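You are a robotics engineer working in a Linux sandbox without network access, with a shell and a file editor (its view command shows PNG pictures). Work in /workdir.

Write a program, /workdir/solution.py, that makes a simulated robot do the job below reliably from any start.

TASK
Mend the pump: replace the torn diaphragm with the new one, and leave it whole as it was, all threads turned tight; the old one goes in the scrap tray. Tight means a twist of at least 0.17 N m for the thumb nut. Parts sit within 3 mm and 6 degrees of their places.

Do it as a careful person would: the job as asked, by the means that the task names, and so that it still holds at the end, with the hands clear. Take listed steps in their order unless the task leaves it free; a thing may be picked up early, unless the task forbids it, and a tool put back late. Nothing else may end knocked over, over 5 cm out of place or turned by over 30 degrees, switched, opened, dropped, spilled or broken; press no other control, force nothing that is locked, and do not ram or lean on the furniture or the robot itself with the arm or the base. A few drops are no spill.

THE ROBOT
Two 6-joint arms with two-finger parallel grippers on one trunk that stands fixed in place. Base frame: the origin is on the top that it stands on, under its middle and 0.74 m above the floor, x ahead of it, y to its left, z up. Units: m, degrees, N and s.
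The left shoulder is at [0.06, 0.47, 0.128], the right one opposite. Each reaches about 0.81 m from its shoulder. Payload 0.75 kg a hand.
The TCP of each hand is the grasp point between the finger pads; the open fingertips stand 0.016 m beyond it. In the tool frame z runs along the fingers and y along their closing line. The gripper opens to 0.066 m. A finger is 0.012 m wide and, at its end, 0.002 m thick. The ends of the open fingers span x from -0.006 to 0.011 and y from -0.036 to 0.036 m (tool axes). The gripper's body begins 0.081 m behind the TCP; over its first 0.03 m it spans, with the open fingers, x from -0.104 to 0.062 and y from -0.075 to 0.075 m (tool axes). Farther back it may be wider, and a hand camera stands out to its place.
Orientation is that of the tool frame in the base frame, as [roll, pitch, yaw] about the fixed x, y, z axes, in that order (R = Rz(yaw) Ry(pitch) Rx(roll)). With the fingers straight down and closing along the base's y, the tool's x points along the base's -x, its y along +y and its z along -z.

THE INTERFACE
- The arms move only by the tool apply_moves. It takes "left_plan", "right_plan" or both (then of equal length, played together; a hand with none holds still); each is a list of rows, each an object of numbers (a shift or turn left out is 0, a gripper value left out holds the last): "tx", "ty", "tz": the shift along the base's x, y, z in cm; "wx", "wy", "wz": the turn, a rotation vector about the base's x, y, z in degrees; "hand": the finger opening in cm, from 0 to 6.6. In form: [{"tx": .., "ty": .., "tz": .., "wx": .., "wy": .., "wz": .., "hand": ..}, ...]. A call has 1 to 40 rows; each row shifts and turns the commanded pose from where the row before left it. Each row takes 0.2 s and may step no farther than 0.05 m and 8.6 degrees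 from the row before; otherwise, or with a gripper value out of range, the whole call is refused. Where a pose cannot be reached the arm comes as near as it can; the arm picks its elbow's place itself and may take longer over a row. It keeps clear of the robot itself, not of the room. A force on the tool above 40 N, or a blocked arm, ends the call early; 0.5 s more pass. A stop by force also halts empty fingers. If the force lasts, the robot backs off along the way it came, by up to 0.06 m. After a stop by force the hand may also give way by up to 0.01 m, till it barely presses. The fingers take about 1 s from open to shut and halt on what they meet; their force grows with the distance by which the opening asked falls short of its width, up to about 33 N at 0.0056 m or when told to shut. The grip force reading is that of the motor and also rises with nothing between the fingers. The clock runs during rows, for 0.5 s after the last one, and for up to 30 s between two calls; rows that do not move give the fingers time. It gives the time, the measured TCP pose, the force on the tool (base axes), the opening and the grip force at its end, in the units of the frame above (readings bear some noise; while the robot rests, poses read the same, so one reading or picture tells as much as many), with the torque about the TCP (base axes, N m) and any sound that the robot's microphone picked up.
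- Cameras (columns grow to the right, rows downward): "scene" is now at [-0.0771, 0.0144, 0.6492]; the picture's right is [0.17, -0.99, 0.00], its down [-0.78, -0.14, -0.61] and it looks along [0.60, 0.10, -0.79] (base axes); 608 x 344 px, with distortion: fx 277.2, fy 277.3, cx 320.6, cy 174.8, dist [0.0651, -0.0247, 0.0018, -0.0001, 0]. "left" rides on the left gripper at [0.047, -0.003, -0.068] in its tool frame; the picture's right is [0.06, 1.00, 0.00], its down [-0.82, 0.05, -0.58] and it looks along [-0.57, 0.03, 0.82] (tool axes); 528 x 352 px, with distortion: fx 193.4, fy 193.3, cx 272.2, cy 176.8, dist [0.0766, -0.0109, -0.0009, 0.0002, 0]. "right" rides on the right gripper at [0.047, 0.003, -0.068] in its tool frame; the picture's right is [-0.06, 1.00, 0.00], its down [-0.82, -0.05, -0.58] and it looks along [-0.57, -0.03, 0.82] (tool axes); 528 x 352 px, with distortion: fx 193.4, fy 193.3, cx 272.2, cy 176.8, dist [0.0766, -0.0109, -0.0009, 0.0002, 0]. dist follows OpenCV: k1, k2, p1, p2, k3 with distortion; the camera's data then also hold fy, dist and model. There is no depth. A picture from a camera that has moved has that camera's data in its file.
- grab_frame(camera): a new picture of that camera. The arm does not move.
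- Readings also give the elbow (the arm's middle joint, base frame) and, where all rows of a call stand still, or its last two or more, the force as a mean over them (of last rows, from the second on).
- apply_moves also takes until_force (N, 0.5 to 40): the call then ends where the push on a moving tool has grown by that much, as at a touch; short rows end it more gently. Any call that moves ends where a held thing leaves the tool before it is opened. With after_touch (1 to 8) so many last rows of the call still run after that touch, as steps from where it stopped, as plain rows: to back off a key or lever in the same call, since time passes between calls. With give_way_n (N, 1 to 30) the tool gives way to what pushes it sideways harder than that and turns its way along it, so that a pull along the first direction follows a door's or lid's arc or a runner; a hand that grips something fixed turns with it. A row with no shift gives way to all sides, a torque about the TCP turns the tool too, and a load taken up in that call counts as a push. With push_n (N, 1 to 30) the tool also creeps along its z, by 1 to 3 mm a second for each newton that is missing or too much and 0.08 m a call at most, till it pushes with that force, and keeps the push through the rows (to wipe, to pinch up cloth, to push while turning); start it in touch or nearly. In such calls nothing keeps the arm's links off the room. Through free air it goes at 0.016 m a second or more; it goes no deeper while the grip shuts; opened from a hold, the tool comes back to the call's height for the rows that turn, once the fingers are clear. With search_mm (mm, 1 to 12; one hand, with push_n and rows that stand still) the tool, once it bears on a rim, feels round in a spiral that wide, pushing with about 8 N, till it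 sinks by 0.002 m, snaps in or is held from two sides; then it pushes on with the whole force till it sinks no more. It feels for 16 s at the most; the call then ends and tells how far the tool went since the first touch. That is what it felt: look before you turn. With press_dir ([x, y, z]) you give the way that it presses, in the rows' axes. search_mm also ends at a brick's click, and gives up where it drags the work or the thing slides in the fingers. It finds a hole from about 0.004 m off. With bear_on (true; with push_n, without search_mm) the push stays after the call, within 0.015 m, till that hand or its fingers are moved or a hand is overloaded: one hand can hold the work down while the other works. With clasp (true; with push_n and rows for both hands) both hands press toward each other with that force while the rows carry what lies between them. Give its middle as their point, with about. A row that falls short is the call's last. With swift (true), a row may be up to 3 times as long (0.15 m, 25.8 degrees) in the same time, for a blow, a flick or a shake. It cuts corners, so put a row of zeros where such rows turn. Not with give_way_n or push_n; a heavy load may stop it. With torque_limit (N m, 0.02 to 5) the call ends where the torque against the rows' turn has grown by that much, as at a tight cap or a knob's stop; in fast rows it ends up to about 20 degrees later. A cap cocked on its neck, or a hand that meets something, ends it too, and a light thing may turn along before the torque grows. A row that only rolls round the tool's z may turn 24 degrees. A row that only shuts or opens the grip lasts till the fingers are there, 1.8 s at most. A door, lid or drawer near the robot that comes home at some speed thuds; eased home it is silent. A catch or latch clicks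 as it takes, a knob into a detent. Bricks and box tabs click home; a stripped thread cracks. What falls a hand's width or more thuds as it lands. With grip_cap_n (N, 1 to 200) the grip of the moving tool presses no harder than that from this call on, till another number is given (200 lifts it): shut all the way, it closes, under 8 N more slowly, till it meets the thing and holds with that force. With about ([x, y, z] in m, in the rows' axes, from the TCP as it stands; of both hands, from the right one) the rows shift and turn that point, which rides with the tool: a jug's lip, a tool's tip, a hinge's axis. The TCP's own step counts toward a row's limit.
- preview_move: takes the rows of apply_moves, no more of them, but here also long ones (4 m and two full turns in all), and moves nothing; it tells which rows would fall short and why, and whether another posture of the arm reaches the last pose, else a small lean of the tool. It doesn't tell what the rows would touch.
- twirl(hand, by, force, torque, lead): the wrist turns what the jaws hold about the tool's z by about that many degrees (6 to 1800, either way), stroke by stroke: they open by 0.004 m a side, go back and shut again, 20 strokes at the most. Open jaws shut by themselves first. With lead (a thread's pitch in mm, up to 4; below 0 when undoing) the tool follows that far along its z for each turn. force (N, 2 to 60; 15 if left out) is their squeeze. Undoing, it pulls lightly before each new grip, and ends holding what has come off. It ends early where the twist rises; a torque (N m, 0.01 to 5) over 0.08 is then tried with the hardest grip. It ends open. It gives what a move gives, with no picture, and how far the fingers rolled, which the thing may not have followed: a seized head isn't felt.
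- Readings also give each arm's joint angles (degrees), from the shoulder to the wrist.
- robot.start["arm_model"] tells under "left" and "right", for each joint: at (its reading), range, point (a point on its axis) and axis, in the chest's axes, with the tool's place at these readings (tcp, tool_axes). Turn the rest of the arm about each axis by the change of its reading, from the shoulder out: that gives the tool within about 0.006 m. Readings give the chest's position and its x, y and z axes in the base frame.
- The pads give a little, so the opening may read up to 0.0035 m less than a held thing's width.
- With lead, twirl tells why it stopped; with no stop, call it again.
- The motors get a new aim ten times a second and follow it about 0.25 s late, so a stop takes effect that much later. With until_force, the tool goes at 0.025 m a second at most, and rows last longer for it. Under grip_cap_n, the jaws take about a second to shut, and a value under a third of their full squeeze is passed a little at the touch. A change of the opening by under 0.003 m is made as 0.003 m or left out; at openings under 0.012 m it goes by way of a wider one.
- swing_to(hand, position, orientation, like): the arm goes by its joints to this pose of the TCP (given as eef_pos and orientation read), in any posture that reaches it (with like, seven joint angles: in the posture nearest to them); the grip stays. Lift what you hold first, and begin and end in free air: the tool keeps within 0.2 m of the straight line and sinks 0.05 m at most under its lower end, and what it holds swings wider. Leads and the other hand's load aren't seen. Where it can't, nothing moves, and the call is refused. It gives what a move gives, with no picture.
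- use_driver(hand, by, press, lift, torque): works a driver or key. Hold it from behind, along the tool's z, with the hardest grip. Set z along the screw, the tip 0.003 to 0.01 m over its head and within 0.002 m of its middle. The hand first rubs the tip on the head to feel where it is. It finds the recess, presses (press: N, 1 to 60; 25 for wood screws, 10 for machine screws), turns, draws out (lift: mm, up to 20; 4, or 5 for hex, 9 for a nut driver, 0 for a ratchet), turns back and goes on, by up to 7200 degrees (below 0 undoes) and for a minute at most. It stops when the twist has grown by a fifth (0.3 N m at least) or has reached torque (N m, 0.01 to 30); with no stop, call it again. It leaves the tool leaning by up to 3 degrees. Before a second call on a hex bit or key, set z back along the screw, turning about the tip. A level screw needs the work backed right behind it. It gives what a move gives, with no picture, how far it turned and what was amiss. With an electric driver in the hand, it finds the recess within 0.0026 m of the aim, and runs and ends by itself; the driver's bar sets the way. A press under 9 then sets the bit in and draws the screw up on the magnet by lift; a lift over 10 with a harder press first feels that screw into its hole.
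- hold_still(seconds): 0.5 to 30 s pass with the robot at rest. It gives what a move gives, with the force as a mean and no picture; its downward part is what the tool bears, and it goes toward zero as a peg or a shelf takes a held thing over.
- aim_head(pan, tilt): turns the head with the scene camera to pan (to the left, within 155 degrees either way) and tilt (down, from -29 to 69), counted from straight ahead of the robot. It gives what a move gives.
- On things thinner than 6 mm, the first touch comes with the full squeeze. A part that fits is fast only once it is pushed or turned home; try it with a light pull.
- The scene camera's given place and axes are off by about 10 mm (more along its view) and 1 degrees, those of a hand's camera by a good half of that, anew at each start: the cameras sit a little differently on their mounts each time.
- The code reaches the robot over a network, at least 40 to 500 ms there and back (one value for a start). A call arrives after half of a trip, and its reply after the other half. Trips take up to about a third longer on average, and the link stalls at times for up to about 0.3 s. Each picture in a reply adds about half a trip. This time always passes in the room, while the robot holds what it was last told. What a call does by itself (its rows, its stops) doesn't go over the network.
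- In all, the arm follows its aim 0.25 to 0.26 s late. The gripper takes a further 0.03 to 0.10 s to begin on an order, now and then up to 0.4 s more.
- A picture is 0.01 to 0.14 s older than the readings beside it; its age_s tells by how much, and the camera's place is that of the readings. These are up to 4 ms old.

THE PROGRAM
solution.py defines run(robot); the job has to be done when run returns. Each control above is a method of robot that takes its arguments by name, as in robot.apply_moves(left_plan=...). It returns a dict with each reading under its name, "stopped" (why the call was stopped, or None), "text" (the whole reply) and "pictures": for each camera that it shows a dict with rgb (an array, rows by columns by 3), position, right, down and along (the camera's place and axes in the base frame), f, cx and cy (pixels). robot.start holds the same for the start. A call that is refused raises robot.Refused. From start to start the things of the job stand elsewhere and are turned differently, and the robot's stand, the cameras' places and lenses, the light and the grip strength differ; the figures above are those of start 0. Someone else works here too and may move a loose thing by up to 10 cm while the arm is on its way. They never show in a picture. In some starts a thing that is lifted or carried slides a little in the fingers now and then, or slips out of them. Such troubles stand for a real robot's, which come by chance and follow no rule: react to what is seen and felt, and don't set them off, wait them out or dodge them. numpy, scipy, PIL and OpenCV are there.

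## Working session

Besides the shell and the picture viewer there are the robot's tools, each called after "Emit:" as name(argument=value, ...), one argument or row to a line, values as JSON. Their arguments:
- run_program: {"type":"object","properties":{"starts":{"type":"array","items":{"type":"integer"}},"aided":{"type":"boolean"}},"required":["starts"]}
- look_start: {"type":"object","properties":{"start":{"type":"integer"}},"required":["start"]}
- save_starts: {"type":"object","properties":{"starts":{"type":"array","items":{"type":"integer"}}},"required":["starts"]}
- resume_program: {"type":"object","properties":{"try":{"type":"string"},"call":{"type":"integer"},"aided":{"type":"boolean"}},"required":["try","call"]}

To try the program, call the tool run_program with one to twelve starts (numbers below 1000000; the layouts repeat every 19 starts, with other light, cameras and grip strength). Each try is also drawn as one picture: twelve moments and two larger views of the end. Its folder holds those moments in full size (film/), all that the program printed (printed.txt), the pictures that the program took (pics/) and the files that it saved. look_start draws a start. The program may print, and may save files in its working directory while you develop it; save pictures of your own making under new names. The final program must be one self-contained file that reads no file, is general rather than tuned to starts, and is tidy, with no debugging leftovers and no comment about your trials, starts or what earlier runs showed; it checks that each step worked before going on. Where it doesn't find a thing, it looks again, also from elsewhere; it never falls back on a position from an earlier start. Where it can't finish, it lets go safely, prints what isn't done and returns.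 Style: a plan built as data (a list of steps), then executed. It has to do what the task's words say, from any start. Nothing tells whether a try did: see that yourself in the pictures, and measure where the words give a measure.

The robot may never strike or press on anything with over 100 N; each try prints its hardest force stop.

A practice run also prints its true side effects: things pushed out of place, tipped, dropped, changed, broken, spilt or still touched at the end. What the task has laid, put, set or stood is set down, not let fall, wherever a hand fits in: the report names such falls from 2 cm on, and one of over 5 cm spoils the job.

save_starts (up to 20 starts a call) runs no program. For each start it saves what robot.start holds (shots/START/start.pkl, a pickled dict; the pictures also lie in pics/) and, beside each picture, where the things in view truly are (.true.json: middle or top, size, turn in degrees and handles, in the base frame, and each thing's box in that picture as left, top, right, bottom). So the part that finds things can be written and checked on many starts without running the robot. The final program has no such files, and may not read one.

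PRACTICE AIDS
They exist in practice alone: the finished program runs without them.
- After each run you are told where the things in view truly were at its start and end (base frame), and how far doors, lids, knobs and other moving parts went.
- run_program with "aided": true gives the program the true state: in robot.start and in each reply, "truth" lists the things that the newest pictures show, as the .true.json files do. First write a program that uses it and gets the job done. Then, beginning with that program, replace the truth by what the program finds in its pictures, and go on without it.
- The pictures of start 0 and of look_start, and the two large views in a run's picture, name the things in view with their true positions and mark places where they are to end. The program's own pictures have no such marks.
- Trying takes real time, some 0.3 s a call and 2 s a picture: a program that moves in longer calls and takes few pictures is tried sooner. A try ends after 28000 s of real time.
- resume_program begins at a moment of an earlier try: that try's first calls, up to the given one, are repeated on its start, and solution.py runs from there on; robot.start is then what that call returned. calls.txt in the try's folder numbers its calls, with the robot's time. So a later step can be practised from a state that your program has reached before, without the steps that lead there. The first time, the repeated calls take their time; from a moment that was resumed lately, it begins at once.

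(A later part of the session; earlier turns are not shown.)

```bash
cd /workdir; sed -n 296,410p src/g_job.py
```

```text
            thing.place(pose, astray=True)
            raise Setback(f"the fingers missed the {thing.name}")

    def let_go(self, arm, rise):
        thing, arm.load = arm.load, None
        arm.fingers(thing.kind.opening)
        arm.move(shifted(arm.pose, UP * rise))

    def seating(self, thing, grip):
        """The pose on the pump, if any, to which the fitting arm can bring a thing that it holds so."""
        places = [upright(thing.home, yaw) for yaw in thing.kind.same]
        return choose(self.fitter, [(self.pump @ place @ inv(grip), 0, place) for place in places],
                      self.blocks(but=thing, pump=False), thing.kind.opening)

    def grasps(self, arm, thing, pose):
        """Options for taking a thing: best with the fingers down or, if it is tipped, half way to its axis."""
        kind, options = thing.kind, []
        for yaw in kind.grasps:
            unfit = arm is self.fitter and kind is not NUT and self.seating(
                thing, inv(grasp(kind, np.eye(4), yaw))) is None
            for pitch in PITCHES:
                tool = grasp(kind, pose, yaw, pitch)
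                lean = max(abs(pitch), lean_of(inv(pose) @ tool @ DOWNWARD))
                if abs(tool[:3, 1] @ pose[:3, 2]) < 0.1:
                    options.append((tool, 0.001 * lean + 0.05 * unfit, tool))
        return options

    def take_up(self, thing, first):
        """Pick a loose thing up, with the first arm if it can."""
        kind, seen = thing.kind, False
        reach = {arm: arm.reach_to(thing.pose) for arm in self.arms}
        for arm in sorted(self.arms, key=lambda arm: 0 if arm is first and reach[arm] < 0.58 else reach[arm]):
            if reach[arm] < 0.68 and self.sight(arm, thing, thing.pose):
                seen = True
                tool = choose(arm, self.grasps(arm, thing, thing.pose), self.blocks(but=thing), kind.opening, 0.002)
                if tool is not None:
                    break
        else:
            thing.place(thing.pose, astray=not seen)
            raise Setback(f"no hand can get at the {thing.name}" if seen else f"the {thing.name} is not where it was")
        self.travel(arm, shifted(tool, UP * 0.045))
        arm.fingers(kind.opening)
        if not self.see_again(arm, thing):
            raise Setback(f"the {thing.name} does not lie as it did")
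        tool = min((tool for tool, _, _ in self.grasps(arm, thing, thing.pose)),
                   key=lambda tool: np.linalg.norm(apart(tool, arm.pose)[3:]))
        self.descend(arm, tool, heights(kind, thing.pose).max())
        if not self.see_again(arm, thing):
            thing.laid = False
            raise Setback(f"the {thing.name} does not lie between the fingers")
        self.shut_on(arm, thing, thing.pose)
        arm.hold(thing, thing.pose)
        arm.move(shifted(arm.pose, UP * 0.04))
        arm.see_grip(arm.look())

    def take_off(self, thing):
        """Draw the head or the diaphragm up off the studs."""
        arm, kind = self.fitter, thing.kind
        holds = [grasp(kind, frame(thing.seat), yaw) for yaw in kind.grasps]
        hold = choose(arm, [(self.pump @ hold, 0, hold) for hold in holds], self.blocks(pump=False))
        if hold is None:
            raise Setback(f"there is no room to take the {thing.name}")
        self.travel(arm, shifted(self.pump @ hold, UP * (STUD_TIP + 0.04 - hold[2, 3])))
        arm.fingers(kind.opening)
        self.see_pump(arm.look())
        self.descend(arm, self.pump @ hold, STUD_TIP)
        self.see_pump(arm.look())
        self.shut_on(arm, thing, self.pump @ frame(thing.seat))
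        arm.hold(thing, self.pump @ frame(thing.seat))
        self.draw_off(arm)

    def draw_off(self, arm):
        arm.move(shifted(arm.pose, UP * (STUD_TIP + 0.018 - (arm.pose @ arm.grip)[2, 3])), 0.004, free=False)
        arm.see_grip(arm.look())

    def part_head(self):
        """Draw the head off alone. Where the diaphragm's corners have gone with it, seat both and try anew."""
        for _ in range(2):
            if self.head.seat is not None:
                self.take_off(self.head)
                view = self.fitter.look()
                corners = carry(self.pump, at(HEAD_SEAT[2], circle(0.0345, 8)[1::2]))
                nearest = np.argsort(np.linalg.norm(corners - view.place[:3, 3], axis=1))[:2]
                if top_view([view], "dark", corners[None, nearest])[0].max() < 0.4:
                    self.fit(self.head)

    def take(self, thing, first):
        """Get a thing into a hand from wherever it is. Returns that arm."""
        self.find(thing)
        if thing.seat is not None:
            (self.undo if thing.kind is NUT else self.take_off)(thing)
        elif not self.holder(thing):
            self.take_up(thing, first)
        return self.holder(thing)

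    def fetch(self, thing, arm):
        """Get a thing squarely into this arm's fingers, by way of the bench if it needs both arms or righting."""
        for _ in range(6):
            if self.take(thing, arm) is arm and arm.holds_square:
                return
            self.lay_down(self.holder(thing), arm)
        raise Setback(f"the {thing.name} could not be brought into the {arm.side} hand")

    def clear_places(self, arm, taker):
        """Yields places on the bare bench that both arms reach, the handiest first."""
        places, bare = self.free[:, :2], self.free[:, 2]
        for other in (self.tray, self.pump, *(thing.pose for thing in self.loose())):
            bare = np.minimum(bare, np.linalg.norm(places - other[:2, 3], axis=1) - 0.045)
        reach = {a: np.linalg.norm(places - a.chain.shoulder[:2], axis=1) for a in self.arms}
        farther = np.maximum(reach[arm], reach[taker])
        cost = np.linalg.norm(places - arm.pose[:2, 3], axis=1) * 0.5 + 4 * np.maximum(0.09 - bare, 0)
        cost += 3 * np.maximum(farther - 0.47, 0) + np.maximum(0.1 - places[:, 0], 0)
        cost += 0.15 * ramp(reach[self.other(arm)], 0.66, 0.56) * (taker is arm)
        usable = (bare > 0.045) & (farther < 0.575) & (reach[arm] > 0.24)
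        while usable.any():
```

```bash
cd /workdir; cat src/f_room.py; cat src/d_parts.py; cat dev/tail.py
```

```text
# ---------------------------------------------------------------- keeping clear

Block = namedtuple("Block", "pose centre half rounding")
BENCH = Block(np.eye(4), -UP, np.array([9, 9, 1.0]), 0.025)
POLE = [Block(np.eye(4), UP * 0.02, UP * 0.02, 0.058),
        Block(frame((-0.095, 0, 0.345), turn((0, -0.333, 0))), np.zeros(3), UP * 0.29, 0.038)]
BOARD = frame((0, -0.028, 0.1325), turn((-0.477, 0, 0)))
LEVELS = [(0.09, 0.6), (0.14, 0.6), (0.21, 0.6), (0.26, 0.6), (0.33, 0.6), (0.22, 0.3), (0.33, 0.3)]
SHEET = Shape().box(0.21, 0.002, -0.149, 0.149, (0, 0, 0), edges="")


def leaflet_blocks(pose):
    return [Block(pose @ BOARD, np.array([0, 0.03, 0]), np.array([0.21, 0.03, 0.149]), 0.02),
            Block(pose, UP * 0.01, np.array([0.21, 0.0965, 0.01]), 0.02)]


def shell(low, high):
    """Points on the faces of a box."""
    axes = [np.linspace(a, b, int((b - a) / 0.014) + 2) for a, b in zip(low, high)]
    points = np.array(list(product(*axes)))
    return points[(np.isclose(points, low) | np.isclose(points, high)).any(1)]


GRIPPER = np.vstack([shell((-0.03, -0.076, -0.103), (0.03, 0.076, -0.068)),
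                     shell((0.03, -0.014, -0.092), (0.063, 0.014, -0.064)),
                     shell((-0.108, -0.026, -0.145), (-0.03, 0.026, -0.09)),
                     shell((-0.033, -0.033, -0.2), (0.033, 0.033, -0.1))])
FINGER = np.vstack([np.linspace(a, b, 7) for a, b in (
    ((0.009, 0.003, 0.016), (0.028, 0.034, -0.06)), ((-0.002, 0.003, 0.016), (-0.028, 0.034, -0.06)),
    ((0.003, 0, 0.016), (0, 0, -0.06)))])


def clearances(arm, postures, blocks, gap=0.066):
    """For each posture, the least distance from the arm, its hand and its load to the blocks."""
    hand = [GRIPPER] + [(FINGER + AXES[1] * gap / 2) * (1, side, 1) for side in (-1, 1)]
    for centre, half, rounding in arm.load.kind.shape.solids() if arm.load else ():
        hand.append(carry(arm.grip, shell(centre - half - 0.8 * rounding, centre + half + 0.8 * rounding)))
    hand, bodies = np.vstack(hand), []
    for joints in postures:
        pose, points, _ = arm.chain.links(joints + arm.calibration.state[:6])
        bodies.append(np.vstack([carry(pose, hand), *np.linspace(points[1:4], points[2:5], 10)]))
    bodies, thickness = np.array(bodies), np.r_[np.zeros(len(hand)), np.full(30, 0.035)]
    least = np.full(len(bodies), np.inf)
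    for pose, centre, half, rounding in blocks:
        beyond = np.abs(carry(inv(pose), bodies) - centre) - half
        outside = np.linalg.norm(np.maximum(beyond, 0), axis=2) + np.minimum(beyond.max(2), 0)
        least = np.minimum(least, (outside - thickness).min(1) - rounding)
    return least


def room(arm, poses, blocks, gap=0.066):
    """The clearance at the tightest of some tool poses; below zero if one is out of reach."""
    postures = [arm.posture(pose) for pose in poses]
    return -1 if any(joints is None for joints in postures) else clearances(arm, postures, blocks, gap).min()


def choose(arm, options, blocks, gap=0.066, least=0.004):
    """Of (tool pose, handicap, value) options, the value whose pose has most room, straight down to it."""
    best = (-np.inf, None)
    for pose, handicap, value in sorted(options, key=lambda option: option[1]):
        if 0.03 - handicap > best[0] and (posture := arm.posture(pose)) is not None:
            clear = room(arm, [shifted(pose, UP * height) for height in (0, 0.02, 0.045)], blocks, gap)
            merit = min(clear, 0.03) - handicap - 0.002 * abs(posture[5]) - 0.001 * abs(posture[5] - arm.joints[5])
            if clear > least and merit > best[0]:
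                best = (merit, value)
    return best[1]


def raised(arm, joints, height, reach):
    """A posture with the same bearing and roll, the fingers down, at least so high and at most so far out."""
    chain, place = arm.chain, arm.chain.pose(joints)[:3, 3]
    lifted, outward = np.r_[place[:2], max(place[2], height)], (place - chain.shoulder) * (1, 1, 0)
    yaw = chain.bearing(place) + np.degrees(joints[5]) * chain.anticlockwise
    for inward in np.arange(max(1 - reach / np.linalg.norm(outward), 0), 0.7, 0.04):
        if (posture := chain.posture(fingers_down(lifted - outward * inward, yaw))) is not None:
            return posture
    return None


def cheapest_path(arm, stops, blocks, least):
    """The way from the first posture to the second through others; a leg is checked only once it is wanted."""
    def tolls(postures):
        clear = clearances(arm, postures, blocks, arm.gap)
        return np.where(clear > least, 20 * ramp(clear, 0.03, -0.07) ** 2, np.inf)

    stops = np.array([q for q in stops if q is not None])
    lengths = np.linalg.norm((stops[:, None] - stops) * (0.45, 0.45, 0.35, 0.2, 0.2, 0.1), axis=2)
    costs, checked = 0.03 + lengths + np.add.outer(*[tolls(stops) / 2] * 2), lengths < 0.02
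    for _ in range(800):
        path, onward = [0], dijkstra(costs + 0.1 * lengths * ~checked, indices=1, return_predecessors=True)[1]
        while onward[path[-1]] >= 0:
            path.append(onward[path[-1]])
        legs = [leg for leg in zip(path, path[1:]) if not checked[leg]]
        if not legs:
            return list(stops[path[1:]])
        a, b = min(legs, key=min)
        costs[[a, b], [b, a]] += tolls(np.linspace(stops[a], stops[b], int(lengths[a, b] / 0.02) + 2)[1:-1]).sum()
        checked[[a, b], [b, a]] = True
    return []


def best_route(arm, goal, blocks):
    """Postures that lead to the goal, short and clear: over the two ends or, failing that, by stops all about."""
    ends, blocks, chance = [arm.joints, goal], blocks + [BENCH], np.random.default_rng(0)
    at_ends = clearances(arm, ends, blocks, arm.gap).min() - 0.003
    stops = ends + [raised(arm, np.r_[a[:5], b[5]], *level) for a, b in product(ends, ends) for level in LEVELS]
    about = (raised(arm, end + chance.normal(size=6) * (0.3, 0, 0, 0, 0, 0.7), *chance.uniform((0, 0.25), (0.33, 0.9)))
             for end in ends * 70)
    return (cheapest_path(arm, stops, blocks, min(at_ends, 0.012))
            or cheapest_path(arm, [*stops, *about], blocks, min(at_ends, 0.003)))


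# ---------------------------------------------------------------- the things
# Each thing's frame has its origin under its middle. The pump's x runs along the arrow on its head.

STUD, STUD_TIP = 0.0185, 0.149
DIAPHRAGM_SEAT, HEAD_SEAT = UP * 0.098, UP * 0.110
NUT_SEATS = [np.array([side * STUD, side * STUD, 0.138]) for side in (-1, 1)]
THREAD_LENGTH, THREAD_TURNS, NUT_TOP = 0.005, 6.25, 0.017
DISCS = circle(0.0107, 4)


def stand_shape():
    shape = Shape().box(0.0745, 0.0545, 0, 0.012, (30, 22, 2), 0.001, edges="tb")
    shape.box(0.04, 0.0295, 0.012, 0.036, (16, 12, 4), 0.002, creases="b")
    shape.cylinder((0, 0, 0.055), 0.017, 0.019, flank=8)
    shape.box(0.024, 0.024, 0.074, 0.098, (12, 12, 5), 0.0015, creases="")
    for x, y, _ in NUT_SEATS:
        shape.cylinder((x, y, 0.123), 0.0025, 0.025, flank=12)
    return shape


def diaphragm_shape():
    shape = Shape().box(0.027, 0.027, 0.0107, 0.012, (14, 14, 1), edges="tb", creases="b")
    shape.box(0.027, 0.027, 0, 0.0107, (10, 10, 2), edges="bv", creases="")
    for centre in at(0.012, DISCS):
        shape.ring(centre, 0.004, 12)
    return shape


def head_shape():
    shape = Shape().box(0.027, 0.027, 0, 0.028, (14, 14, 7), creases="t")
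    for side in (-1, 1):
        shape.cylinder((side * 0.038, 0, 0.014), 0.006, 0.011, axis=0)
        shape.ring((side * STUD, side * STUD, 0.028), 0.0033, 12)
        arrow = at(0.028, [(-0.0122, 0), (-0.0122, 0.002), (0.0025, 0.002), (0.0025, 0.0057), (0.0128, 0)])
        for a, b, count in zip(arrow, arrow[1:], (1, 6, 1, 4)):
            shape.line(a * (1, side, 1), b * (1, side, 1), count)
    return shape


def nut_shape():
    shape = Shape().cylinder((0, 0, 0.0109), 0.012, 0.0051, flank=4)
    shape.cylinder((0, 0, 0.003), 0.006, 0.003, rim=14, flank=2)
    shape.ring(UP * 0.0058, 0.012, 32, -UP, True).ring(UP * NUT_TOP, 0.0112, 32, UP, True)
    return shape.ring(UP * NUT_TOP, 0.00265, 12).ring(UP * 0, 0.00265, 12, -UP)


def tray_shape():
    end, side = (Shape().box(*half, 0, 0.03, (0, 0, 0), edges="") for half in ((0.002, 0.06), (0.075, 0.002)))
    return Shape(*((wall, s * offset) for wall, offset in ((end, AXES[0] * 0.073), (side, AXES[1] * 0.058))
                   for s in (-1, 1)))


def arrow_cues(top):
    shaft = at(top, [(-0.009, 0), (-0.004, 0), (0.001, 0), (0.005, 0), (0.008, 0)])
    return [Cue("shade", shaft, at(top, border(0.012, 0.011, 3)[::2]), 0.1, 0.9),
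            Cue("shade", at(top, [(0.004, 0.003), (0.004, -0.003)]),
                at(top, [(-0.007, 0.004), (-0.007, -0.004)]), -0.5, 0.6)]


def square_cues(top):
    inside = at(top, border(0.023, 0.023, 4))
    return [Cue("ground", at(top, border(0.034, 0.034, 4)), inside, 0.2, 0.9), Cue("dark", inside, None, -0.3, 0.8)]


def disc_cues():
    plain = at(0.012, border(0.02, 0.02, 2), circle(0.015, 8)[1::2])
    return [Cue("shade", at(0.012, [disc]), plain, 0.1, 0.6) for disc in DISCS]


def on_leaflet(across, heights):
    return np.array([(x, -0.0965 + 0.137 * z / 0.265, z) for x in across for z in heights])


def leaflet_cues():
    across, upward = np.linspace(-0.19, 0.19, 9), (0.04, 0.09, 0.14, 0.19, 0.24)
    return [Cue("white", on_leaflet(across, upward), None, 0.05, 0.7),
            Cue("green", at(0, np.c_[across, np.full(9, -0.112)]), on_leaflet(across, [0.012]), -0.2, 1),
            Cue("green", at(0, border(0.228, 0.115, 6)), at(0, border(0.195, 0.082, 6)), 0, 0.7),
            Cue("white", on_leaflet(across, [0.252]), on_leaflet(across, [0.285]), -0.3, 0.8)] + [
        Cue("white", on_leaflet([s * 0.198], upward), on_leaflet([s * 0.225], upward), -0.4, 0.9) for s in (-1, 1)]


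def sample(view, pose, points):
    """Log colours of the picture at points of a thing whose pose is in the camera's frame."""
    pixels = view.project(carry(pose, points))[None].astype(np.float32)
    return np.log(cv2.remap(view.image, pixels, None, cv2.INTER_LINEAR, borderMode=cv2.BORDER_REPLICATE)[0] + 8)


def arrow_shown(view, pose):
    """How clearly the head's arrow points along x."""
    wings = at(0.028, [(0.0038, 0.0033), (0.0038, -0.0033), (-0.011, 0.0012), (-0.011, -0.0012)])
    return sample(view, pose, wings).mean()


def holes_shown(view, pose):
    """How clearly the diaphragm's holes lie on the diagonal of the studs."""
    total = 0
    for x, y, _ in NUT_SEATS:
        around = np.median(sample(view, pose, at(0.012, circle(0.0052, 12, (x, y)))), axis=0)
        inside = sample(view, pose, at(0.012, circle(0.001, 4, (x, y)), circle(0.0024, 12, (x, y))))
        total += np.linalg.norm(inside - around, axis=1).mean()
    return total


def bore_shown(view, pose):
    """How clearly the nut's bore shows in whichever end faces the camera."""
    eye = inv(pose)[:3, 3]
    height = NUT_TOP * (eye[2] > 0)
    if abs(eye[2] - height) < 0.25 * np.linalg.norm(eye):
        return 0
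    around = np.median(sample(view, pose, at(height, circle(0.0045, 12))).mean(1))
    return ramp(around - sample(view, pose, at(height, circle(0.0012, 6))).mean(), 0.1, 0.9)


def nut_cues():
    return [Cue("yellow", at(0.012, circle(0.007, 8)), at(0.012, circle(0.02, 12)), 0.1, 0.9),
            Cue("metal", at(NUT_TOP, circle(0.006, 8)), at(NUT_TOP, circle(0.018, 12)), -0.1, 0.5)]


# yaws: tried by the search; alike: turns that only `mark` tells apart; same: turns that change nothing;
# grasps: the hand's yaws on it; tilts: the ways in which it can lie;
# middle: the height in it that the pads take; depth: how far that is beyond the TCP.
Kind = namedtuple("Kind", "shape cues yaws alike mark same grasps tilts width opening middle depth")
ANY_YAW = range(0, 360, 30)
NUT = Kind(nut_shape(), nut_cues(), [0], [0], bore_shown, ANY_YAW, ANY_YAW, [0, 45, 90, 180],
           0.023, 0.042, 0.011, 0.009)
DIAPHRAGM = Kind(diaphragm_shape(), disc_cues() + square_cues(0.012), range(0, 90, 10), [0, 90], holes_shown,
                 [0, 180], [0, 90, 180, 270], [0], 0.054, 0.066, 0.006, 0.013)
HEAD = Kind(head_shape(), arrow_cues(0.028) + square_cues(0.028), range(0, 360, 10), [0, 180], arrow_shown,
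            [0], [0, 180], [0], 0.054, 0.066, 0.014, 0.013)
STAND, TRAY, TRAY_FLOOR = stand_shape(), tray_shape(), 0.004
PUMP_CUES = arrow_cues(0.138) + [
    Cue("metal", at(0.1545, circle(0.008, 8, seat[:2])), at(0.138, circle(0.004, 4, seat[:2] * (1, -1))), 0, 0.9)
    for seat in NUT_SEATS] + [
    Cue("white", at(0.012, border(0.066, 0.046, 4)), None, 0, 0.8),
    Cue("green", at(0.012, border(0.088, 0.068, 4)), None, 0.1, 0.9),
    Cue("blue", at(0.036, border(0.033, 0.023, 4)), None, 0, 0.5)]
TRAY_CUES = [Cue("red", at(0.03, border(0.07, 0.055, 5)), None, 0.1, 1),
             Cue("red", at(0.03, border(0.072, 0.057, 8)), at(0.03, border(0.079, 0.064, 8)), 0, 1)]


def facing(kind, view, pose):
    """Of the turns that leave a thing's outline the same, the one that its marks speak for."""
    return max((upright(UP * 0, yaw) for yaw in kind.alike), key=lambda turned: kind.mark(view, pose @ turned))


def heights(kind, pose):
    return carry(pose, kind.shape.edges[:, :3])[:, 2]


def lying(kind, place, yaw=0.0, tilt=0.0):
    """The pose of a thing that is tipped toward a yaw and touches the ground, with its middle over a place."""
    tipped = pitched(tilt) @ frame(-UP * kind.middle)
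    return upright(place, yaw) @ shifted(tipped, -UP * heights(kind, tipped).min())


def likeliest_lie(views, place):
    """The pose of a nut near a place on the ground, by its silhouette and its bore in several views."""
    lies = [lying(NUT, place, yaw, tilt) for tilt in NUT.tilts for yaw in (range(0, 360, 15) if tilt % 180 else [0])]
    step, scores, poses = 0.0008, np.r_[0.05, np.zeros(len(lies) - 1)], lies
    wide, narrow = (level_grid(place[:2], cells, step, place[2] + NUT.middle) for cells in (42, 28))
    for view in views:
        yellow, shown = top_view([view], "yellow", wide)
        eye, areas, poses = view.place[:3, 3], [], []
        beyond = eye + 1.5 * (narrow.reshape(-1, 3) - eye)
        for lie in lies:
            figure = NUT.shape.hides(carry(inv(lie), eye), carry(inv(lie), beyond), 0).reshape(narrow.shape[:2])
            match = cv2.matchTemplate(shown * (2 * yellow - 1), figure.astype(np.float32), cv2.TM_CCORR)
            _, area, _, cell = cv2.minMaxLoc(match)
            areas.append(area * step ** 2)
            poses.append(shifted(lie, np.r_[np.subtract(cell, 14) * step, 0]))
        bores = np.array([bore_shown(view, inv(view.place) @ pose) for pose in poses])
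        scores += (np.array(areas) / max(*areas, 300e-6) + 0.2 * bores) * shown[24:-24, 24:-24].mean() ** 4
    return poses[scores.argmax()]


def tilt_of(kind, pose):
    """The way of lying that is nearest to a pose."""
    return min(kind.tilts, key=lambda tilt: abs(tilt - lean_of(pose)))


class Thing:
    """A part of the pump: on a seat there, in a hand, loose at a pose, or astray since it was at that pose."""

    def __init__(self, name, kind, home):
        self.name, self.kind, self.home = name, kind, home
        self.place(seat=home)

    def place(self, pose=None, seat=None, laid=False, astray=False):
        """Note where it has got to. What is laid is known to stand upright on level ground."""
        self.pose, self.seat, self.laid, self.astray, self.views = pose, seat, laid, astray, []

# ---- development only
import pickle as _pickle, time as _time, functools as _ft, os as _os
np.set_printoptions(precision=1, suppress=True, linewidth=220)
_T={}; _LOG=[]; _OUT=[]; _FITS=[]
_MM=np.r_[[1e3]*3,[57.3]*3]
def _say(*a): _OUT.append('%4d '%len(_LOG)+' '.join(str(x) for x in a))
class _Rec:
    def __init__(s,robot): s._r=robot; s.start=robot.start; s.Refused=robot.Refused
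    def __getattr__(s,name):
        def call(**kw):
            t=_time.time()
            try: r=getattr(s._r,name)(**kw); _T[name]=_T.get(name,0)+_time.time()-t
            except s.Refused as e:
                _LOG.append((name,kw,str(e))); raise
            _LOG.append((name,kw,r))
            if r.get('stopped'): _say('   STOPPED',name,r['stopped'])
            extra=[l for l in r['text'].split('\n') if 'sound' in l.lower() or 'heard' in l.lower()]
            if extra: _say('   SOUND',extra)
            return r
        return call
def _wrap(cls,name,after=None,before=None):
    f=getattr(cls,name) if cls else globals()[name]
    @_ft.wraps(f)
    def g(*a,**k):
        if before: before(*a,**k)
        r=f(*a,**k)
        if after: after(r,*a,**k)
        return r
    setattr(cls,name,g) if cls else globals().__setitem__(name,g)
def _nm(x): return getattr(x,'name',None) or getattr(x,'side',None) or ''
def _p(P): return 'None' if P is None else '%s y%.1f l%.1f'%(P[:3,3]*1e3,yaw_of(P),lean_of(P))
def _F(arm):
    r=_LOG[-1][2]; return 'F%s'%np.array(r[arm.side+'_force'])
def _truth(name):
    for n,k,r in _LOG[::-1]:
        if n=='grab_frame': return [(t['centre'],t['yaw'],t['tilt']) for t in r.get('truth') or [] if t['name']==name]
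for _n in 'take_up take_off fetch lay_down scrap fit undo run_down tighten sight measure_pump survey recover set_down check_seat shut_on see_tray'.split():
    _wrap(Job,_n,before=lambda s,*a,_n=_n,**k:_say('>',_n,*[_nm(x) for x in a if _nm(x)]))
_wrap(Job,'find',before=lambda s,t:t.astray and _say('> find',t.name,_p(t.pose)))
def _m(r,view,shape,guess,spread,*a,**k):
    _say('      fit#%d q%.2f'%(len(_FITS),r.quality),untwist(inv(guess)@r.pose)*_MM); _FITS.append((view,shape,r,a[0] if a else ()) if _os.environ.get('REPLAY') else None)
_wrap(None,'measure',_m)
_wrap(None,'search',lambda r,*a,**k:_say('      search',*['%.2f %s'%(s,_p(P)) for s,P in r[:2]]))
_wrap(None,'covered',lambda r,v,c,*a:_say('    covered',c,'%.3f'%r))
_wrap(None,'likeliest_lie',lambda r,v,p:_say('      lie',len(v),_p(r)))
_wrap(None,'best_route',lambda r,arm,*a:_say('    route',arm.side,r and [(arm.chain.pose(q)[:3,3]*1e3).round() for q in r]))
_wrap(Arm,'settle',lambda r,a,P,*x:_say('    settle',apart(a.pose,P)*_MM))
_wrap(Arm,'lower',lambda r,a,P:_say('    lower',apart(a.pose,P)*_MM,_F(a)))
_wrap(Arm,'roll',lambda r,a,by,**k:_say('    roll %.0f'%a.rolled,'Mz',_LOG[-1][2][a.side+'_torque'][2],_F(a),'gap',a.gap,r) if a.gap<0.03 else None)
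_wrap(Arm,'see_grip',lambda r,a,v:_say('    grip',untwist(a.grip@DOWNWARD)*_MM,'gap',a.gap,'square',a.holds_square,'world',_p(a.pose@a.grip)))
_wrap(Job,'track',lambda r,s,a,t,v,**k:_say('    track',t.name,r and _p(t.pose),r and [round(float(t.kind.mark(v,r.pose@upright((0,0,0),k))),2) for k in t.kind.alike]))
_wrap(Job,'see_seated',lambda r,s,t,v:_say('    seated',t.name,r,None if t.seat is None else t.seat*1e3))
_wrap(Job,'measure_pump',lambda r,s:_say('    pump',_p(s.pump),np.degrees(s.fitter.calibration.state[:6]),s.fitter.calibration.state[6:12]*_MM))
import copy as _copy
_SNAPS={}; _JOB=[]; _AK=('command','way','grip','grip_seen','finger_quality')
def _snap(job):
    return _copy.deepcopy(dict(arms=[dict(cal={k:getattr(a.calibration,k) for k in ('state','spread','anchors','nominal_mount')},fr=vars(a.friction),load=a.load and a.load.name,
        **{k:getattr(a,k) for k in _AK+('joints','gap')},resting=a in job.resting) for a in job.arms],
        things=[{k:v for k,v in vars(t).items() if k not in ('kind','views')} for t in job.things],fitter=job.fitter and job.fitter.side,**{k:getattr(job,k) for k in ('pump','tray','leaflet')}))
def _restore(job,s,live=False):
    s=_copy.deepcopy(s)
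    for t,d in zip(job.things,s['things']): vars(t).update(d); t.views=[]
    job.resting.clear()
    for a,d in zip(job.arms,s['arms']):
        vars(a.calibration).update(d['cal']); vars(a.friction).update(d['fr']); a.load=next((t for t in job.things if t.name==d['load']),None)
        for k in _AK+(() if live else ('joints','gap')): setattr(a,k,d.get(k))
        if d['resting']: job.resting.add(a)
    job.fitter=next((a for a in job.arms if a.side==s['fitter']),None)
    for k in ('pump','tray','leaflet'): setattr(job,k,s[k])
_wrap(Job,'__init__',lambda r,s,*a:_JOB.append(s))
_wrap(Arm,'look',lambda r,a:_SNAPS.__setitem__(('look',len(_LOG)),_snap(_JOB[-1])))
_wrap(None,'carry_out',before=lambda job,step,**k:(_say('STEP',step.words),_SNAPS.__setitem__(('step',len(_LOG)),_snap(job))))
_print=print
def print(*a,**k): _say('!!',*a); _print('[%d]'%len(_LOG),*a,**k)
_run=run
def run(robot):
    t=_time.time()
    try: _run(_Rec(robot))
    finally:
        if not _os.environ.get('REPLAY'):
            open('trace.txt','w').write('\n'.join(_OUT)+'\n'); _pickle.dump((robot.start,_LOG),open('rec.pkl','wb')); _pickle.dump((_SNAPS,_JOB[-1].free),open('snaps.pkl','wb'))
        _print('calls',len(_LOG),'real %.0f s'%(_time.time()-t),{k:round(v) for k,v in _T.items()},'cpu %.0f'%_time.process_time())
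```

```bash
cd /workdir; cat src/a_geometry.py src/b_search.py src/c_edges.py; cat dev/t28.py dev/t29.py
```

```text
"""Mend the pump: nuts off, head off, torn diaphragm to the tray, new one on, head on, nuts tight.

Things are found by colour patterns and measured by fitting edge models to the hand's pictures.
The same pictures calibrate each arm, so that a part can be put over the studs within a millimetre.
"""
from collections import namedtuple
from functools import cached_property
from itertools import groupby, islice, product

import cv2
import numpy as np
from scipy.sparse.csgraph import dijkstra
from scipy.spatial.transform import Rotation

AXES = np.eye(3)
UP = AXES[2]
DOWNWARD = np.diag([-1.0, 1, -1, 1])


class Setback(Exception):
    """A step did not work this time."""


# ---------------------------------------------------------------- geometry

def frame(place=(0, 0, 0), axes=AXES):
    pose = np.eye(4)
    pose[:3, 3], pose[:3, :3] = place, axes
    return pose


def turn(vector):
    return cv2.Rodrigues(np.asarray(vector, float))[0]


def upright(place, yaw=0.0):
    return frame(place, turn(UP * np.radians(yaw)))


def pitched(angle):
    return frame(axes=turn(AXES[1] * np.radians(angle)))


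def rotvec(axes):
    return Rotation.from_matrix(axes).as_rotvec()


def inv(pose):
    return frame(-pose[:3, :3].T @ pose[:3, 3], pose[:3, :3].T)


def twist(step):
    return frame(step[:3], turn(step[3:6]))


def untwist(pose):
    return np.r_[pose[:3, 3], rotvec(pose[:3, :3])]


def carry(pose, points):
    return points @ pose[:3, :3].T + pose[:3, 3]


def shifted(pose, by):
    return frame(pose[:3, 3] + by, pose[:3, :3])


def apart(a, b):
    """Shift and turn from pose b to pose a, in the base's axes."""
    return np.r_[a[:3, 3] - b[:3, 3], rotvec(a[:3, :3] @ b[:3, :3].T)]


def distance(a, b):
    """One figure for how far two poses are apart: the shift, with the turn counted at an arm of 3 cm."""
    return np.linalg.norm(apart(a, b) * np.repeat([1, 0.03], 3))


def between(a, b, share):
    step = apart(b, a) * share
    return frame(a[:3, 3] + step[:3], turn(step[3:]) @ a[:3, :3])


def yaw_of(pose):
    return np.degrees(np.arctan2(pose[1, 0], pose[0, 0]))


def lean_of(pose):
    return np.degrees(np.arccos(np.clip(pose[2, 2], -1, 1)))


def wrap(angle, period=360):
    return (angle + period / 2) % period - period / 2


def span(a, b):
    """Level distance between two poses."""
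    return np.linalg.norm(a[:2, 3] - b[:2, 3])


def fingers_down(place, yaw):
    """Tool pose with the fingers straight down and the camera looking along yaw."""
    return upright(place, yaw) @ DOWNWARD


def ramp(value, low, high):
    return np.clip((value - low) / (high - low), 0, 1)


def circle(radius, count, at=(0, 0)):
    angles = np.arange(count) * 2 * np.pi / count
    return np.c_[np.cos(angles), np.sin(angles)] * radius + at


def border(half_x, half_y, count):
    shares = (np.arange(count) + 0.5) / count * 2 - 1
    return np.array([point for u in shares for s in (-1, 1)
                     for point in ((u * half_x, s * half_y), (s * half_x, u * half_y))])


# ---------------------------------------------------------------- pictures and colour search

class View:
    """A picture with its lens, its camera's place and a mask of what hides the scene."""

    def __init__(self, picture, place=None):
        self.picture = picture
        self.height, self.width = picture["rgb"].shape[:2]
        self.image = cv2.GaussianBlur(picture["rgb"].astype(np.float32), (0, 0), 0.6)
        self.mask = np.zeros((self.height, self.width), np.uint8)
        if place is None:
            axes = np.array([picture[k] for k in ("right", "down", "along")], float).T
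            place = frame(picture["position"], Rotation.from_matrix(axes).as_matrix())
        self.place = place

    def project(self, points):
        """Pixels of points given in the camera's frame."""
        lens = self.picture
        depth = np.maximum(points[..., 2], 1e-3)
        x, y = np.clip(points[..., 0] / depth, -1.9, 1.9), np.clip(points[..., 1] / depth, -1.5, 1.5)
        k1, k2, p1, p2, k3 = map(float, lens["dist"])
        r2 = x * x + y * y
        gain = 1 + r2 * (k1 + r2 * (k2 + r2 * k3))
        return np.stack([lens["f"] * (x * gain + 2 * p1 * x * y + p2 * (r2 + 2 * x * x)) + lens["cx"],
                         lens["fy"] * (y * gain + p1 * (r2 + 2 * y * y) + 2 * p2 * x * y) + lens["cy"]], -1)

    def hide(self, shape, pose):
        """Mask a shape that stands at a pose in the camera's frame."""
        for centre, half, rounding in shape.solids():
            corners = centre + (half + rounding + 0.002) * np.array(list(product((-1, 1), repeat=3)))
            cv2.fillConvexPoly(self.mask, cv2.convexHull(self.project(carry(pose, corners)).astype(np.int32)), 1)

    def pixels(self, points):
        return self.project(carry(inv(self.place), points)).astype(np.float32)

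    @cached_property
    def colours(self):
        """How much each pixel looks like each colour; 'shade' is log brightness against the bench."""
        logs = np.log(self.image + 8)
        red, blue, shade = logs[..., 0] - logs[..., 1], logs[..., 2] - logs[..., 1], logs.mean(2)
        green = ramp(-red, 0.1, 0.24) * ramp(-blue, -0.02, 0.08) * ramp(shade, 3.5, 3.9)
        bench = green > 0.9
        shade = shade - (np.median(shade[bench]) if bench.mean() > 0.02 else 4.7)
        yellow = (np.median(blue[bench]) if bench.mean() > 0.02 else -0.2) - blue
        grey = ramp(np.abs(red + 0.03), 0.24, 0.14) * ramp(np.abs(blue), 0.24, 0.14)
        bright = (1 - green) * ramp(shade, 0.3, 0.6)
        brass = (ramp(red - blue, 0.1, 0.4) * ramp(-blue, 0.08, 0.3) * ramp(red, -0.15, -0.03)
                 * ramp(red, 0.8, 0.55) * ramp(shade, -1.0, -0.5))
        glare = ramp(self.image[..., :2].min(2), 215, 245) * ramp(-blue, 0, 0.02)
        maps = dict(green=green, shade=shade,
                    white=grey * ramp(shade, 0.1, 0.6),
                    dark=(1 - green) * ramp(shade, 0.15, -0.25),
                    red=ramp(red, 0.25, 0.5) * ramp(blue, -0.45, -0.25),
                    blue=ramp(blue, 0.15, 0.4),
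                    metal=np.maximum(brass, bright),
                    yellow=np.max([ramp(yellow, 0.12, 0.35), bright * ramp(red - blue, 0.05, 0.15), glare], 0))
        maps["ground"] = np.maximum(green, maps["red"])
        return {name: layer.astype(np.float32) for name, layer in maps.items()}


def top_view(views, colour, points):
    """The mean of a colour at a grid of points over the views that show them, and how many do."""
    total, count = 0, 0
    for view in views:
        pixels = view.pixels(points)
        shown = cv2.remap((view.mask == 0).astype(np.float32), pixels, None, cv2.INTER_NEAREST)
        total = total + shown * cv2.remap(view.colours[colour], pixels, None, cv2.INTER_LINEAR,
                                          borderMode=cv2.BORDER_REPLICATE)
        count = count + shown
    return total / np.maximum(count, 1), count


def level_grid(centre, cells, step, height):
    axis = np.arange(-cells, cells + 1) * step
    x, y = np.meshgrid(axis + centre[0], axis + centre[1])
    return np.stack([x, y, np.full_like(x, height)], -1).astype(np.float32)


# A cue holds where a colour's mean at some points, less its mean at others, rises from low to high.
Cue = namedtuple("Cue", "colour more less low high")


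def at(height, *groups):
    points = np.vstack(groups)
    return np.c_[points, np.full(len(points), height)]


def search(views, cues, centre, radius, step, yaws, base=0.0, count=3):
    """The best (score, pose) pairs of an upright thing whose foot is at the height base."""
    inner = int(radius / step)
    margin = 1 + int(max(np.hypot(*points[:, :2].T).max() for cue in cues
                         for points in (cue.more, cue.less) if points is not None) / step + 0.5)
    size, layers = 2 * inner + 1, {}

    def mean(colour, points, yaw):
        """Over the points that show; where under half of them do, it fades to zero."""
        if points is None:
            return 0
        total = np.zeros((2, size, size), np.float32)
        offsets = np.rint(carry(upright((0, 0, 0), yaw), points)[:, :2] / step).astype(int) + margin
        for (i, j), height in zip(offsets, points[:, 2]):
            if (colour, height) not in layers:
                layer, shown = top_view(views, colour, level_grid(centre, inner + margin, step, base + height))
                layers[colour, height] = np.array([layer, shown > 0], np.float32)
            total += layers[colour, height][:, j:j + size, i:i + size]
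        return total[0] / np.maximum(total[1], len(points) / 2)

    best, best_yaw = np.zeros((size, size), np.float32), np.zeros((size, size))
    for yaw in yaws:
        score = 1
        for cue in cues:
            value = mean(cue.colour, cue.more, yaw) - mean(cue.colour, cue.less, yaw)
            score = score * (0.01 + ramp(value, cue.low, cue.high))
        score = cv2.GaussianBlur(score, (0, 0), 0.6)
        best_yaw[score > best] = yaw
        best = np.maximum(best, score)
    found = []
    for _ in range(count):
        j, i = np.unravel_index(best.argmax(), best.shape)
        place = (centre[0] + (i - inner) * step, centre[1] + (j - inner) * step, base)
        found.append((float(best[j, i]) ** (1 / len(cues)), upright(place, best_yaw[j, i])))
        cv2.circle(best, (int(i), int(j)), margin, 0, -1)
    return found


# ---------------------------------------------------------------- edge models

class Shape:
    """Boxes, cylinders and flat marks, with the points on their edges that a camera may see."""

    def __init__(self, *members):
        self.boxes, self.cylinders, self.flanks, self.edges = [], [], [], np.zeros((0, 14))
        for shape, offset in members:
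            self.boxes += [(centre + offset, half) for centre, half in shape.boxes]
            self.cylinders += [(centre + offset, *rest) for centre, *rest in shape.cylinders]
            self.flanks += [(centre + offset, *rest) for centre, *rest in shape.flanks]
            self.edges = np.vstack([self.edges, shape.edges + np.r_[offset, np.zeros(11)]])

    def add_edge(self, points, along, face_a, face_b, rounding=0.0, crease=True):
        columns = [np.broadcast_to(c, (len(points), np.shape(c)[-1]))
                   for c in (points, along, face_a, face_b, [rounding, crease])]
        self.edges = np.vstack([self.edges, np.hstack(columns)])
        return self

    def box(self, half_x, half_y, foot, top, counts, rounding=0.0, edges="tbv", creases="tbv"):
        """Edges are t(op), b(ottom) and v(ertical); those without a crease show only in outline."""
        centre, half = UP * (foot + top) / 2, np.array([half_x, half_y, (top - foot) / 2])
        self.boxes.append((centre, half))
        for a, side_b, side_c in product(range(3), (-1, 1), (-1, 1)):
            face_b, face_c = side_b * AXES[(a + 1) % 3], side_c * AXES[(a + 2) % 3]
            sort = "v" if a == 2 else "t" if (face_b + face_c)[2] > 0 else "b"
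            if sort in edges:
                shares = np.linspace(-1, 1, counts[a] + 2)[1:-1, None]
                points = centre + (face_b + face_c) * (half - rounding) + shares * AXES[a] * half
                self.add_edge(points, AXES[a], face_b, face_c, rounding, sort in creases)
        return self

    def ring(self, centre, radius, count, face=UP, rim=False):
        outward = at(0, circle(1, count))
        return self.add_edge(centre + radius * outward, np.cross(UP, outward), face, outward if rim else face)

    def cylinder(self, centre, radius, half, axis=2, rim=0, flank=0):
        centre = np.array(centre, float)
        self.cylinders.append((centre, radius, half, axis))
        if flank:
            self.flanks.append((centre, radius, half, flank))
        for face in (UP, -UP) if rim else ():
            self.ring(centre + face * half, radius, rim, face, True)
        return self

    def line(self, a, b, count, face=UP):
        along = np.subtract(b, a)
        return self.add_edge(np.linspace(a, b, count + 2)[1:-1], along / np.linalg.norm(along), face, face)

    def solids(self):
        """Centre, half size and rounding of boxes that enclose the shape."""
        return [(centre, half, 0.0) for centre, half in self.boxes] + [
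            (centre, np.where(AXES[axis], max(half - 0.4 * radius, 0), 0), radius)
            for centre, radius, half, axis in self.cylinders]

    def outline(self, eye):
        """Points and directions of the edges that face the eye."""
        points, along, face_a, face_b, rounding, crease = np.split(self.edges, [3, 6, 9, 12, 13], 1)
        sight = eye - points
        sees_a, sees_b = (sight * face_a).sum(1) > 0, (sight * face_b).sum(1) > 0
        outward = np.cross(along, sight)
        outward *= np.sign((outward * (face_a + face_b)).sum(1))[:, None]
        outward /= np.linalg.norm(outward, axis=1)[:, None] + 1e-12
        both = sees_a & sees_b
        shown = (sees_a ^ sees_b) | (both & (crease[:, 0] > 0))
        points = [(points + rounding * np.where(both[:, None], (face_a + face_b) * 0.707, outward))[shown]]
        along = [along[shown]]
        for centre, radius, half, count in self.flanks:
            toward = (eye - centre) * (1 - UP)
            near = radius / (np.linalg.norm(toward) + 1e-9)
            for side in (-1, 1) if near < 0.66 else ():
                touch = near * (near * toward + side * np.sqrt(1 - near ** 2) * np.cross(UP, toward))
                points.append(centre + touch + np.linspace(-half, half, count + 2)[1:-1, None] * UP)
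                along.append(np.tile(UP, (count, 1)))
        return np.vstack(points), np.vstack(along)

    def hides(self, eye, points, grow=-0.0004):
        """Which of the points lie in or behind this shape, seen from the eye."""
        ray = points - eye
        ray = np.where(np.abs(ray) < 1e-9, 1e-9, ray)
        end, hidden = 1 - 0.0012 / np.linalg.norm(ray, axis=1), np.zeros(len(points), bool)
        for centre, half in self.boxes:
            a, b = (centre - half - grow - eye) / ray, (centre + half + grow - eye) / ray
            enter, leave = np.minimum(a, b).max(1), np.maximum(a, b).min(1)
            hidden |= (enter < leave) & (enter < end) & (leave > 0)
        for centre, radius, half, axis in self.cylinders:
            flat, offset = 1 - AXES[axis], eye - centre
            square, mixed = ray ** 2 @ flat, ray @ (offset * flat)
            root = np.sqrt(np.maximum(mixed ** 2 - square * (offset ** 2 @ flat - (radius + grow) ** 2), 0))
            a, b = (-half - grow - offset[axis]) / ray[:, axis], (half + grow - offset[axis]) / ray[:, axis]
            enter = np.maximum((-mixed - root) / square, np.minimum(a, b))
            leave = np.minimum((-mixed + root) / square, np.maximum(a, b))
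            hidden |= (enter < leave) & (enter < end) & (leave > 0)
        return hidden


def visible_edges(view, shape, pose, covers):
    """Points, pixels and pixel normals of the edges of a shape at a pose in the camera's frame."""
    eye = inv(pose)[:3, 3]
    points, along = shape.outline(eye)
    seen = carry(pose, points)
    pixels = view.project(seen)
    tangent = view.project(carry(pose, points + 1e-4 * along)) - pixels
    length = np.linalg.norm(tangent, axis=1)
    keep = (seen[:, 2] > 0.015) & (pixels > 3).all(1) & (pixels < (view.width - 4, view.height - 4)).all(1)
    keep &= (length * seen[:, 2] > 0.25e-4 * view.picture["f"]) & ~shape.hides(eye, points)
    for cover, cover_pose in covers:
        keep &= ~cover.hides(inv(cover_pose)[:3, 3], carry(inv(cover_pose), seen), 0.0005)
    keep[keep] = view.mask[tuple(np.rint(pixels[keep]).astype(int).T[::-1])] == 0
    return points[keep], pixels[keep], tangent[keep, ::-1] * (1, -1) / length[keep, None]


def nearest_edges(image, pixels, normals, reach):
    """Along each normal, the offset and strength of the likeliest edge in the picture."""
    steps = np.arange(-reach - 1.5, reach + 1.51, 0.5)
    lines = pixels[:, None] + steps[:, None] * normals[:, None]
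    profile = sum(cv2.remap(image, (lines + k * normals[:, None, ::-1] * (1, -1)).astype(np.float32), None,
                            cv2.INTER_CUBIC, borderMode=cv2.BORDER_REPLICATE) for k in (-1, 0, 1)) / 3
    slope = np.linalg.norm(profile[:, 2:] - profile[:, :-2], axis=2)
    left, middle, right, steps = slope[:, :-2], slope[:, 1:-1], slope[:, 2:], steps[2:-2]
    score = ((middle >= left) & (middle > right)) * np.sqrt(middle) * np.exp(-0.5 * (steps / (0.8 * reach)) ** 2)
    pick = np.arange(len(pixels)), score.argmax(1)
    curve = np.minimum(left[pick] - 2 * middle[pick] + right[pick], -1e-6)
    offsets = steps[pick[1]] + 0.5 * np.clip(0.5 * (left[pick] - right[pick]) / curve, -1, 1)
    return offsets, middle[pick] * (score[pick] > 0)


def slopes(function, size):
    """Jacobian at zero."""
    value = function(np.zeros(size))
    return np.stack([(function(step) - value) * 1e5 for step in np.eye(size) * 1e-5], -1)


Fit = namedtuple("Fit", "quality pose information")


def fit_edges(view, shape, pose, guess, spread, reaches, covers):
    """Move a shape from a pose on to the picture's edges, held by a guess with its covariance."""
    hold = np.linalg.inv(spread)
    for reach in reaches:
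        points, pixels, normals = visible_edges(view, shape, pose, covers)
        if len(points) < 20:
            return Fit(0.0, pose, None)
        offsets, strengths = nearest_edges(view.image, pixels, normals, reach)
        moves = slopes(lambda step: (view.project(carry(pose @ twist(step), points)) * normals).sum(1), 6)
        step, strayed = np.zeros(6), untwist(inv(guess) @ pose)
        for scale in (0.9, 0.5, 0.3, 0.3):
            misses = (offsets - moves @ step) / max(scale * reach, 0.4)
            weighted = moves.T * ramp(strengths, 2, 12) / (1 + misses ** 2) ** 2
            step = np.linalg.solve(weighted @ moves + hold, weighted @ offsets - hold @ strayed)
        pose = pose @ twist(step)
    return Fit(np.mean((np.abs(offsets - moves @ step) < 0.8) & (strengths > 4)), pose, weighted @ moves)


def measure(view, shape, guess, spread, covers=(), pinned=None, tries=16, reach=8, enough=0.9):
    """The best fit from several starts; pinned points are known to show near where the guess has them."""
    scatter = spread
    if pinned is not None:
        moves = slopes(lambda step: view.project(carry(guess @ twist(step), pinned)).ravel(), 6)
        scatter = np.linalg.inv(np.linalg.inv(spread) + moves.T @ moves / 2.0 ** 2)
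    chance, best = np.random.default_rng(0), Fit(0.0, guess, None)
    for attempt in range(tries):
        start = guess @ twist(np.linalg.cholesky(scatter) @ chance.normal(size=6) * (attempt > 1))
        reaches = [r for r in (24, 16, 11, 8, 6, 4, 3, 2, 1.5, 1.5) if r <= (reach if attempt % 2 else reach / 2)]
        best = max(best, fit_edges(view, shape, start, guess, spread, reaches, covers), key=lambda fit: fit.quality)
        if attempt and best.quality > enough - 0.02 * min(attempt, 8):
            break
    return best


from off import *
from off import _p
for run,n in (('039_start118',306),('031_start23',None)):
    r=Run(run)
    if n is None:
        import re; n=int(re.search(r'(\d+) > lay_down right left',open(f'/workdir/runs/{run}/trace.txt').read()).group(1))
    arm,view=r.at(n); job=r.job; arm.see_grip(view); taker=job.other(arm)
    print(run,'leaflet',_p(job.leaflet),'tray',_p(job.tray),[(t.name,_p(t.pose)) for t in job.loose()])
    P=np.array(list(job.clear_places(arm,taker))); print(len(P),(P[:40,:2]*1e3).round().astype(int).tolist())
    img=cv2.resize(np.clip(job.free[:,2].reshape(121,121)*2500,0,255).astype(np.uint8).T[::-1,::-1],None,fx=4,fy=4,interpolation=cv2.INTER_NEAREST)
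    cv2.imwrite('/workdir/pics/f_%s.png'%run,img)
    blocks=job.blocks()
    for place in P[:12]:
        a=max(room(arm,[shifted(lying(DIAPHRAGM,place,y)@inv(arm.grip),UP*h) for h in (0,.02,.045)],blocks) for y in range(0,360,30))
        b=max(room(taker,[shifted(grasp(DIAPHRAGM,lying(DIAPHRAGM,place,y),0),UP*h) for h in (0,.02,.045)],blocks) for y in range(0,360,30))
        print('   ',place*1e3,'%.3f %.3f'%(a,b))
a,b=[cv2.imread('/workdir/pics/f_%s.png'%k) for k in ('039_start118','031_start23')]; cv2.imwrite('/workdir/pics/v.png',np.hstack([a,b]))
from off import *
from off import _restore,_OUT
import glob,sys,re
for d in sorted(glob.glob('/workdir/runs/03[129]*')):
    r=Run(os.path.basename(d)); steps=sorted(n for k,n in r.snaps if k=='step')
    T={}
    for n,k,rep in [(0,0,r.start)]+r.L[:steps[2]]:
        for t in rep.get('truth') or []: T[t['name']]=upright((*(t.get('centre') or t['top'])[:2],0),t['yaw'])
    a,b=r.snaps['step',steps[2]],r.snaps['step',steps[3]]
    if 'repair leaflet' not in T or a['leaflet'] is None: print(os.path.basename(d),'none',a['leaflet'] is None); continue
    _restore(r.job,b); arm=r.job.fitter
    Lt=T['repair leaflet']; Pt=T['valve head']; sh=arm.chain.shoulder
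    ang=arm.chain.bearing(b['pump'][:3,3])-arm.chain.bearing(Pt[:3,3]); G=upright(sh*(1,1,0),ang)@frame(-sh*(1,1,0)); Lt=G@Lt
    C=np.array([(x,y,0) for x in (-.21,.21) for y in (-.0965,.04)]); near=np.linalg.norm(carry(Lt,C)-b['pump'][:3,3],axis=1).argsort()[:2]
    e0=(carry(a['leaflet'],C)-carry(Lt,C))[near].mean(0); sft=(b['pump']-a['pump'])[:3,3]
    views=[r.at(n)[1] for n in r.looks if steps[2]<n<=steps[3]]
    est=shifted(a['leaflet'],sft*(1,1,0)); y=yaw_of(est)
    s,P=search(views,leaflet_cues(),est[:2,3],0.04,0.004,np.arange(y-6,y+7,1.5),count=1)[0]
    e2=(carry(P,C)-carry(Lt,C))[near].mean(0)
    print(os.path.basename(d),'dist %.2f'%np.linalg.norm(carry(Lt,C)[near[0]]-b['pump'][:3,3]),'raw',(e0[:2]*1e3).round(),'shifted',((e0+sft)[:2]*1e3).round(),'yaw %.0f'%wrap(yaw_of(a['leaflet'])-yaw_of(Lt)),'hand %.2f'%s,(e2[:2]*1e3).round(),
          'tray raw',((a['tray']-G@T['mend scrap'])[:2,3]*1e3).round(),(((a['tray']-G@T['mend scrap'])[:3,3]+sft)[:2]*1e3).round())
```

```bash
cd /workdir/dev; timeout 570 python t29.py
```

```text
031_start0 none False
031_start11 none False
031_start14 dist 0.08 raw [ -7. -15.] shifted [-25. -12.] yaw 0 hand 0.69 [17. -5.] tray raw [ 13. -13.] [ -5. -10.]
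031_start16 none False
031_start17 none False
031_start18 none False
031_start2 none False
031_start23 dist 0.17 raw [  2. -12.] shifted [  1. -23.] yaw 2 hand 0.76 [ 1. -7.] tray raw [-1.  8.] [-2. -3.]
031_start3 dist 0.12 raw [-15. -29.] shifted [-12. -19.] yaw 0 hand 0.69 [-4. -7.] tray raw [-2. -8.] [1. 2.]
031_start5 dist 0.10 raw [ 5. -8.] shifted [  3. -16.] yaw 2 hand 0.74 [ 7. -4.] tray raw [8. 9.] [6. 1.]
031_start7 none False
031_start8 dist 0.20 raw [ 13. -32.] shifted [  4. -24.] yaw 2 hand 0.79 [  0. -16.] tray raw [-11. -15.] [-20.  -8.]
032_start100 dist 0.10 raw [-14.  -7.] shifted [-8. -4.] yaw 2 hand 0.73 [12. -4.] tray raw [ 4. 14.] [10. 18.]
032_start101 none False
032_start102 none False
032_start103 dist 0.20 raw [  4. -11.] shifted [  3. -13.] yaw 2 hand 0.75 [ -5. -14.] tray raw [-0.  0.] [-0. -1.]
032_start104 none False
032_start105 none False
032_start106 none False
032_start107 none False
032_start108 none False
032_start109 dist 0.08 raw [20. -7.] shifted [13. -7.] yaw 4 hand 0.70 [ 5. -7.] tray raw [17. 12.] [ 9. 12.]
032_start110 none False
032_start111 none False
039_start112 none False
039_start113 none False
039_start114 none False
039_start115 none False
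039_start116 none False
039_start117 dist 0.12 raw [ -5. -29.] shifted [-8. -9.] yaw 0 hand 0.70 [ 0. -9.] tray raw [-27.  -3.] [-30.  16.]
039_start118 dist 0.17 raw [-17.  15.] shifted [-10.  32.] yaw -1 hand 0.72 [-2.  8.] tray raw [-16.  -7.] [-8.  9.]
039_start119 dist 0.10 raw [6. 3.] shifted [ 6. -2.] yaw 2 hand 0.73 [ 6. -2.] tray raw [8. 4.] [ 9. -0.]
039_start120 none False
039_start121 none False
039_start122 dist 0.20 raw [ -7. -22.] shifted [-1. -5.] yaw 2 hand 0.79 [ -1. -17.] tray raw [-16.  10.] [-10.  27.]
039_start123 none False
```

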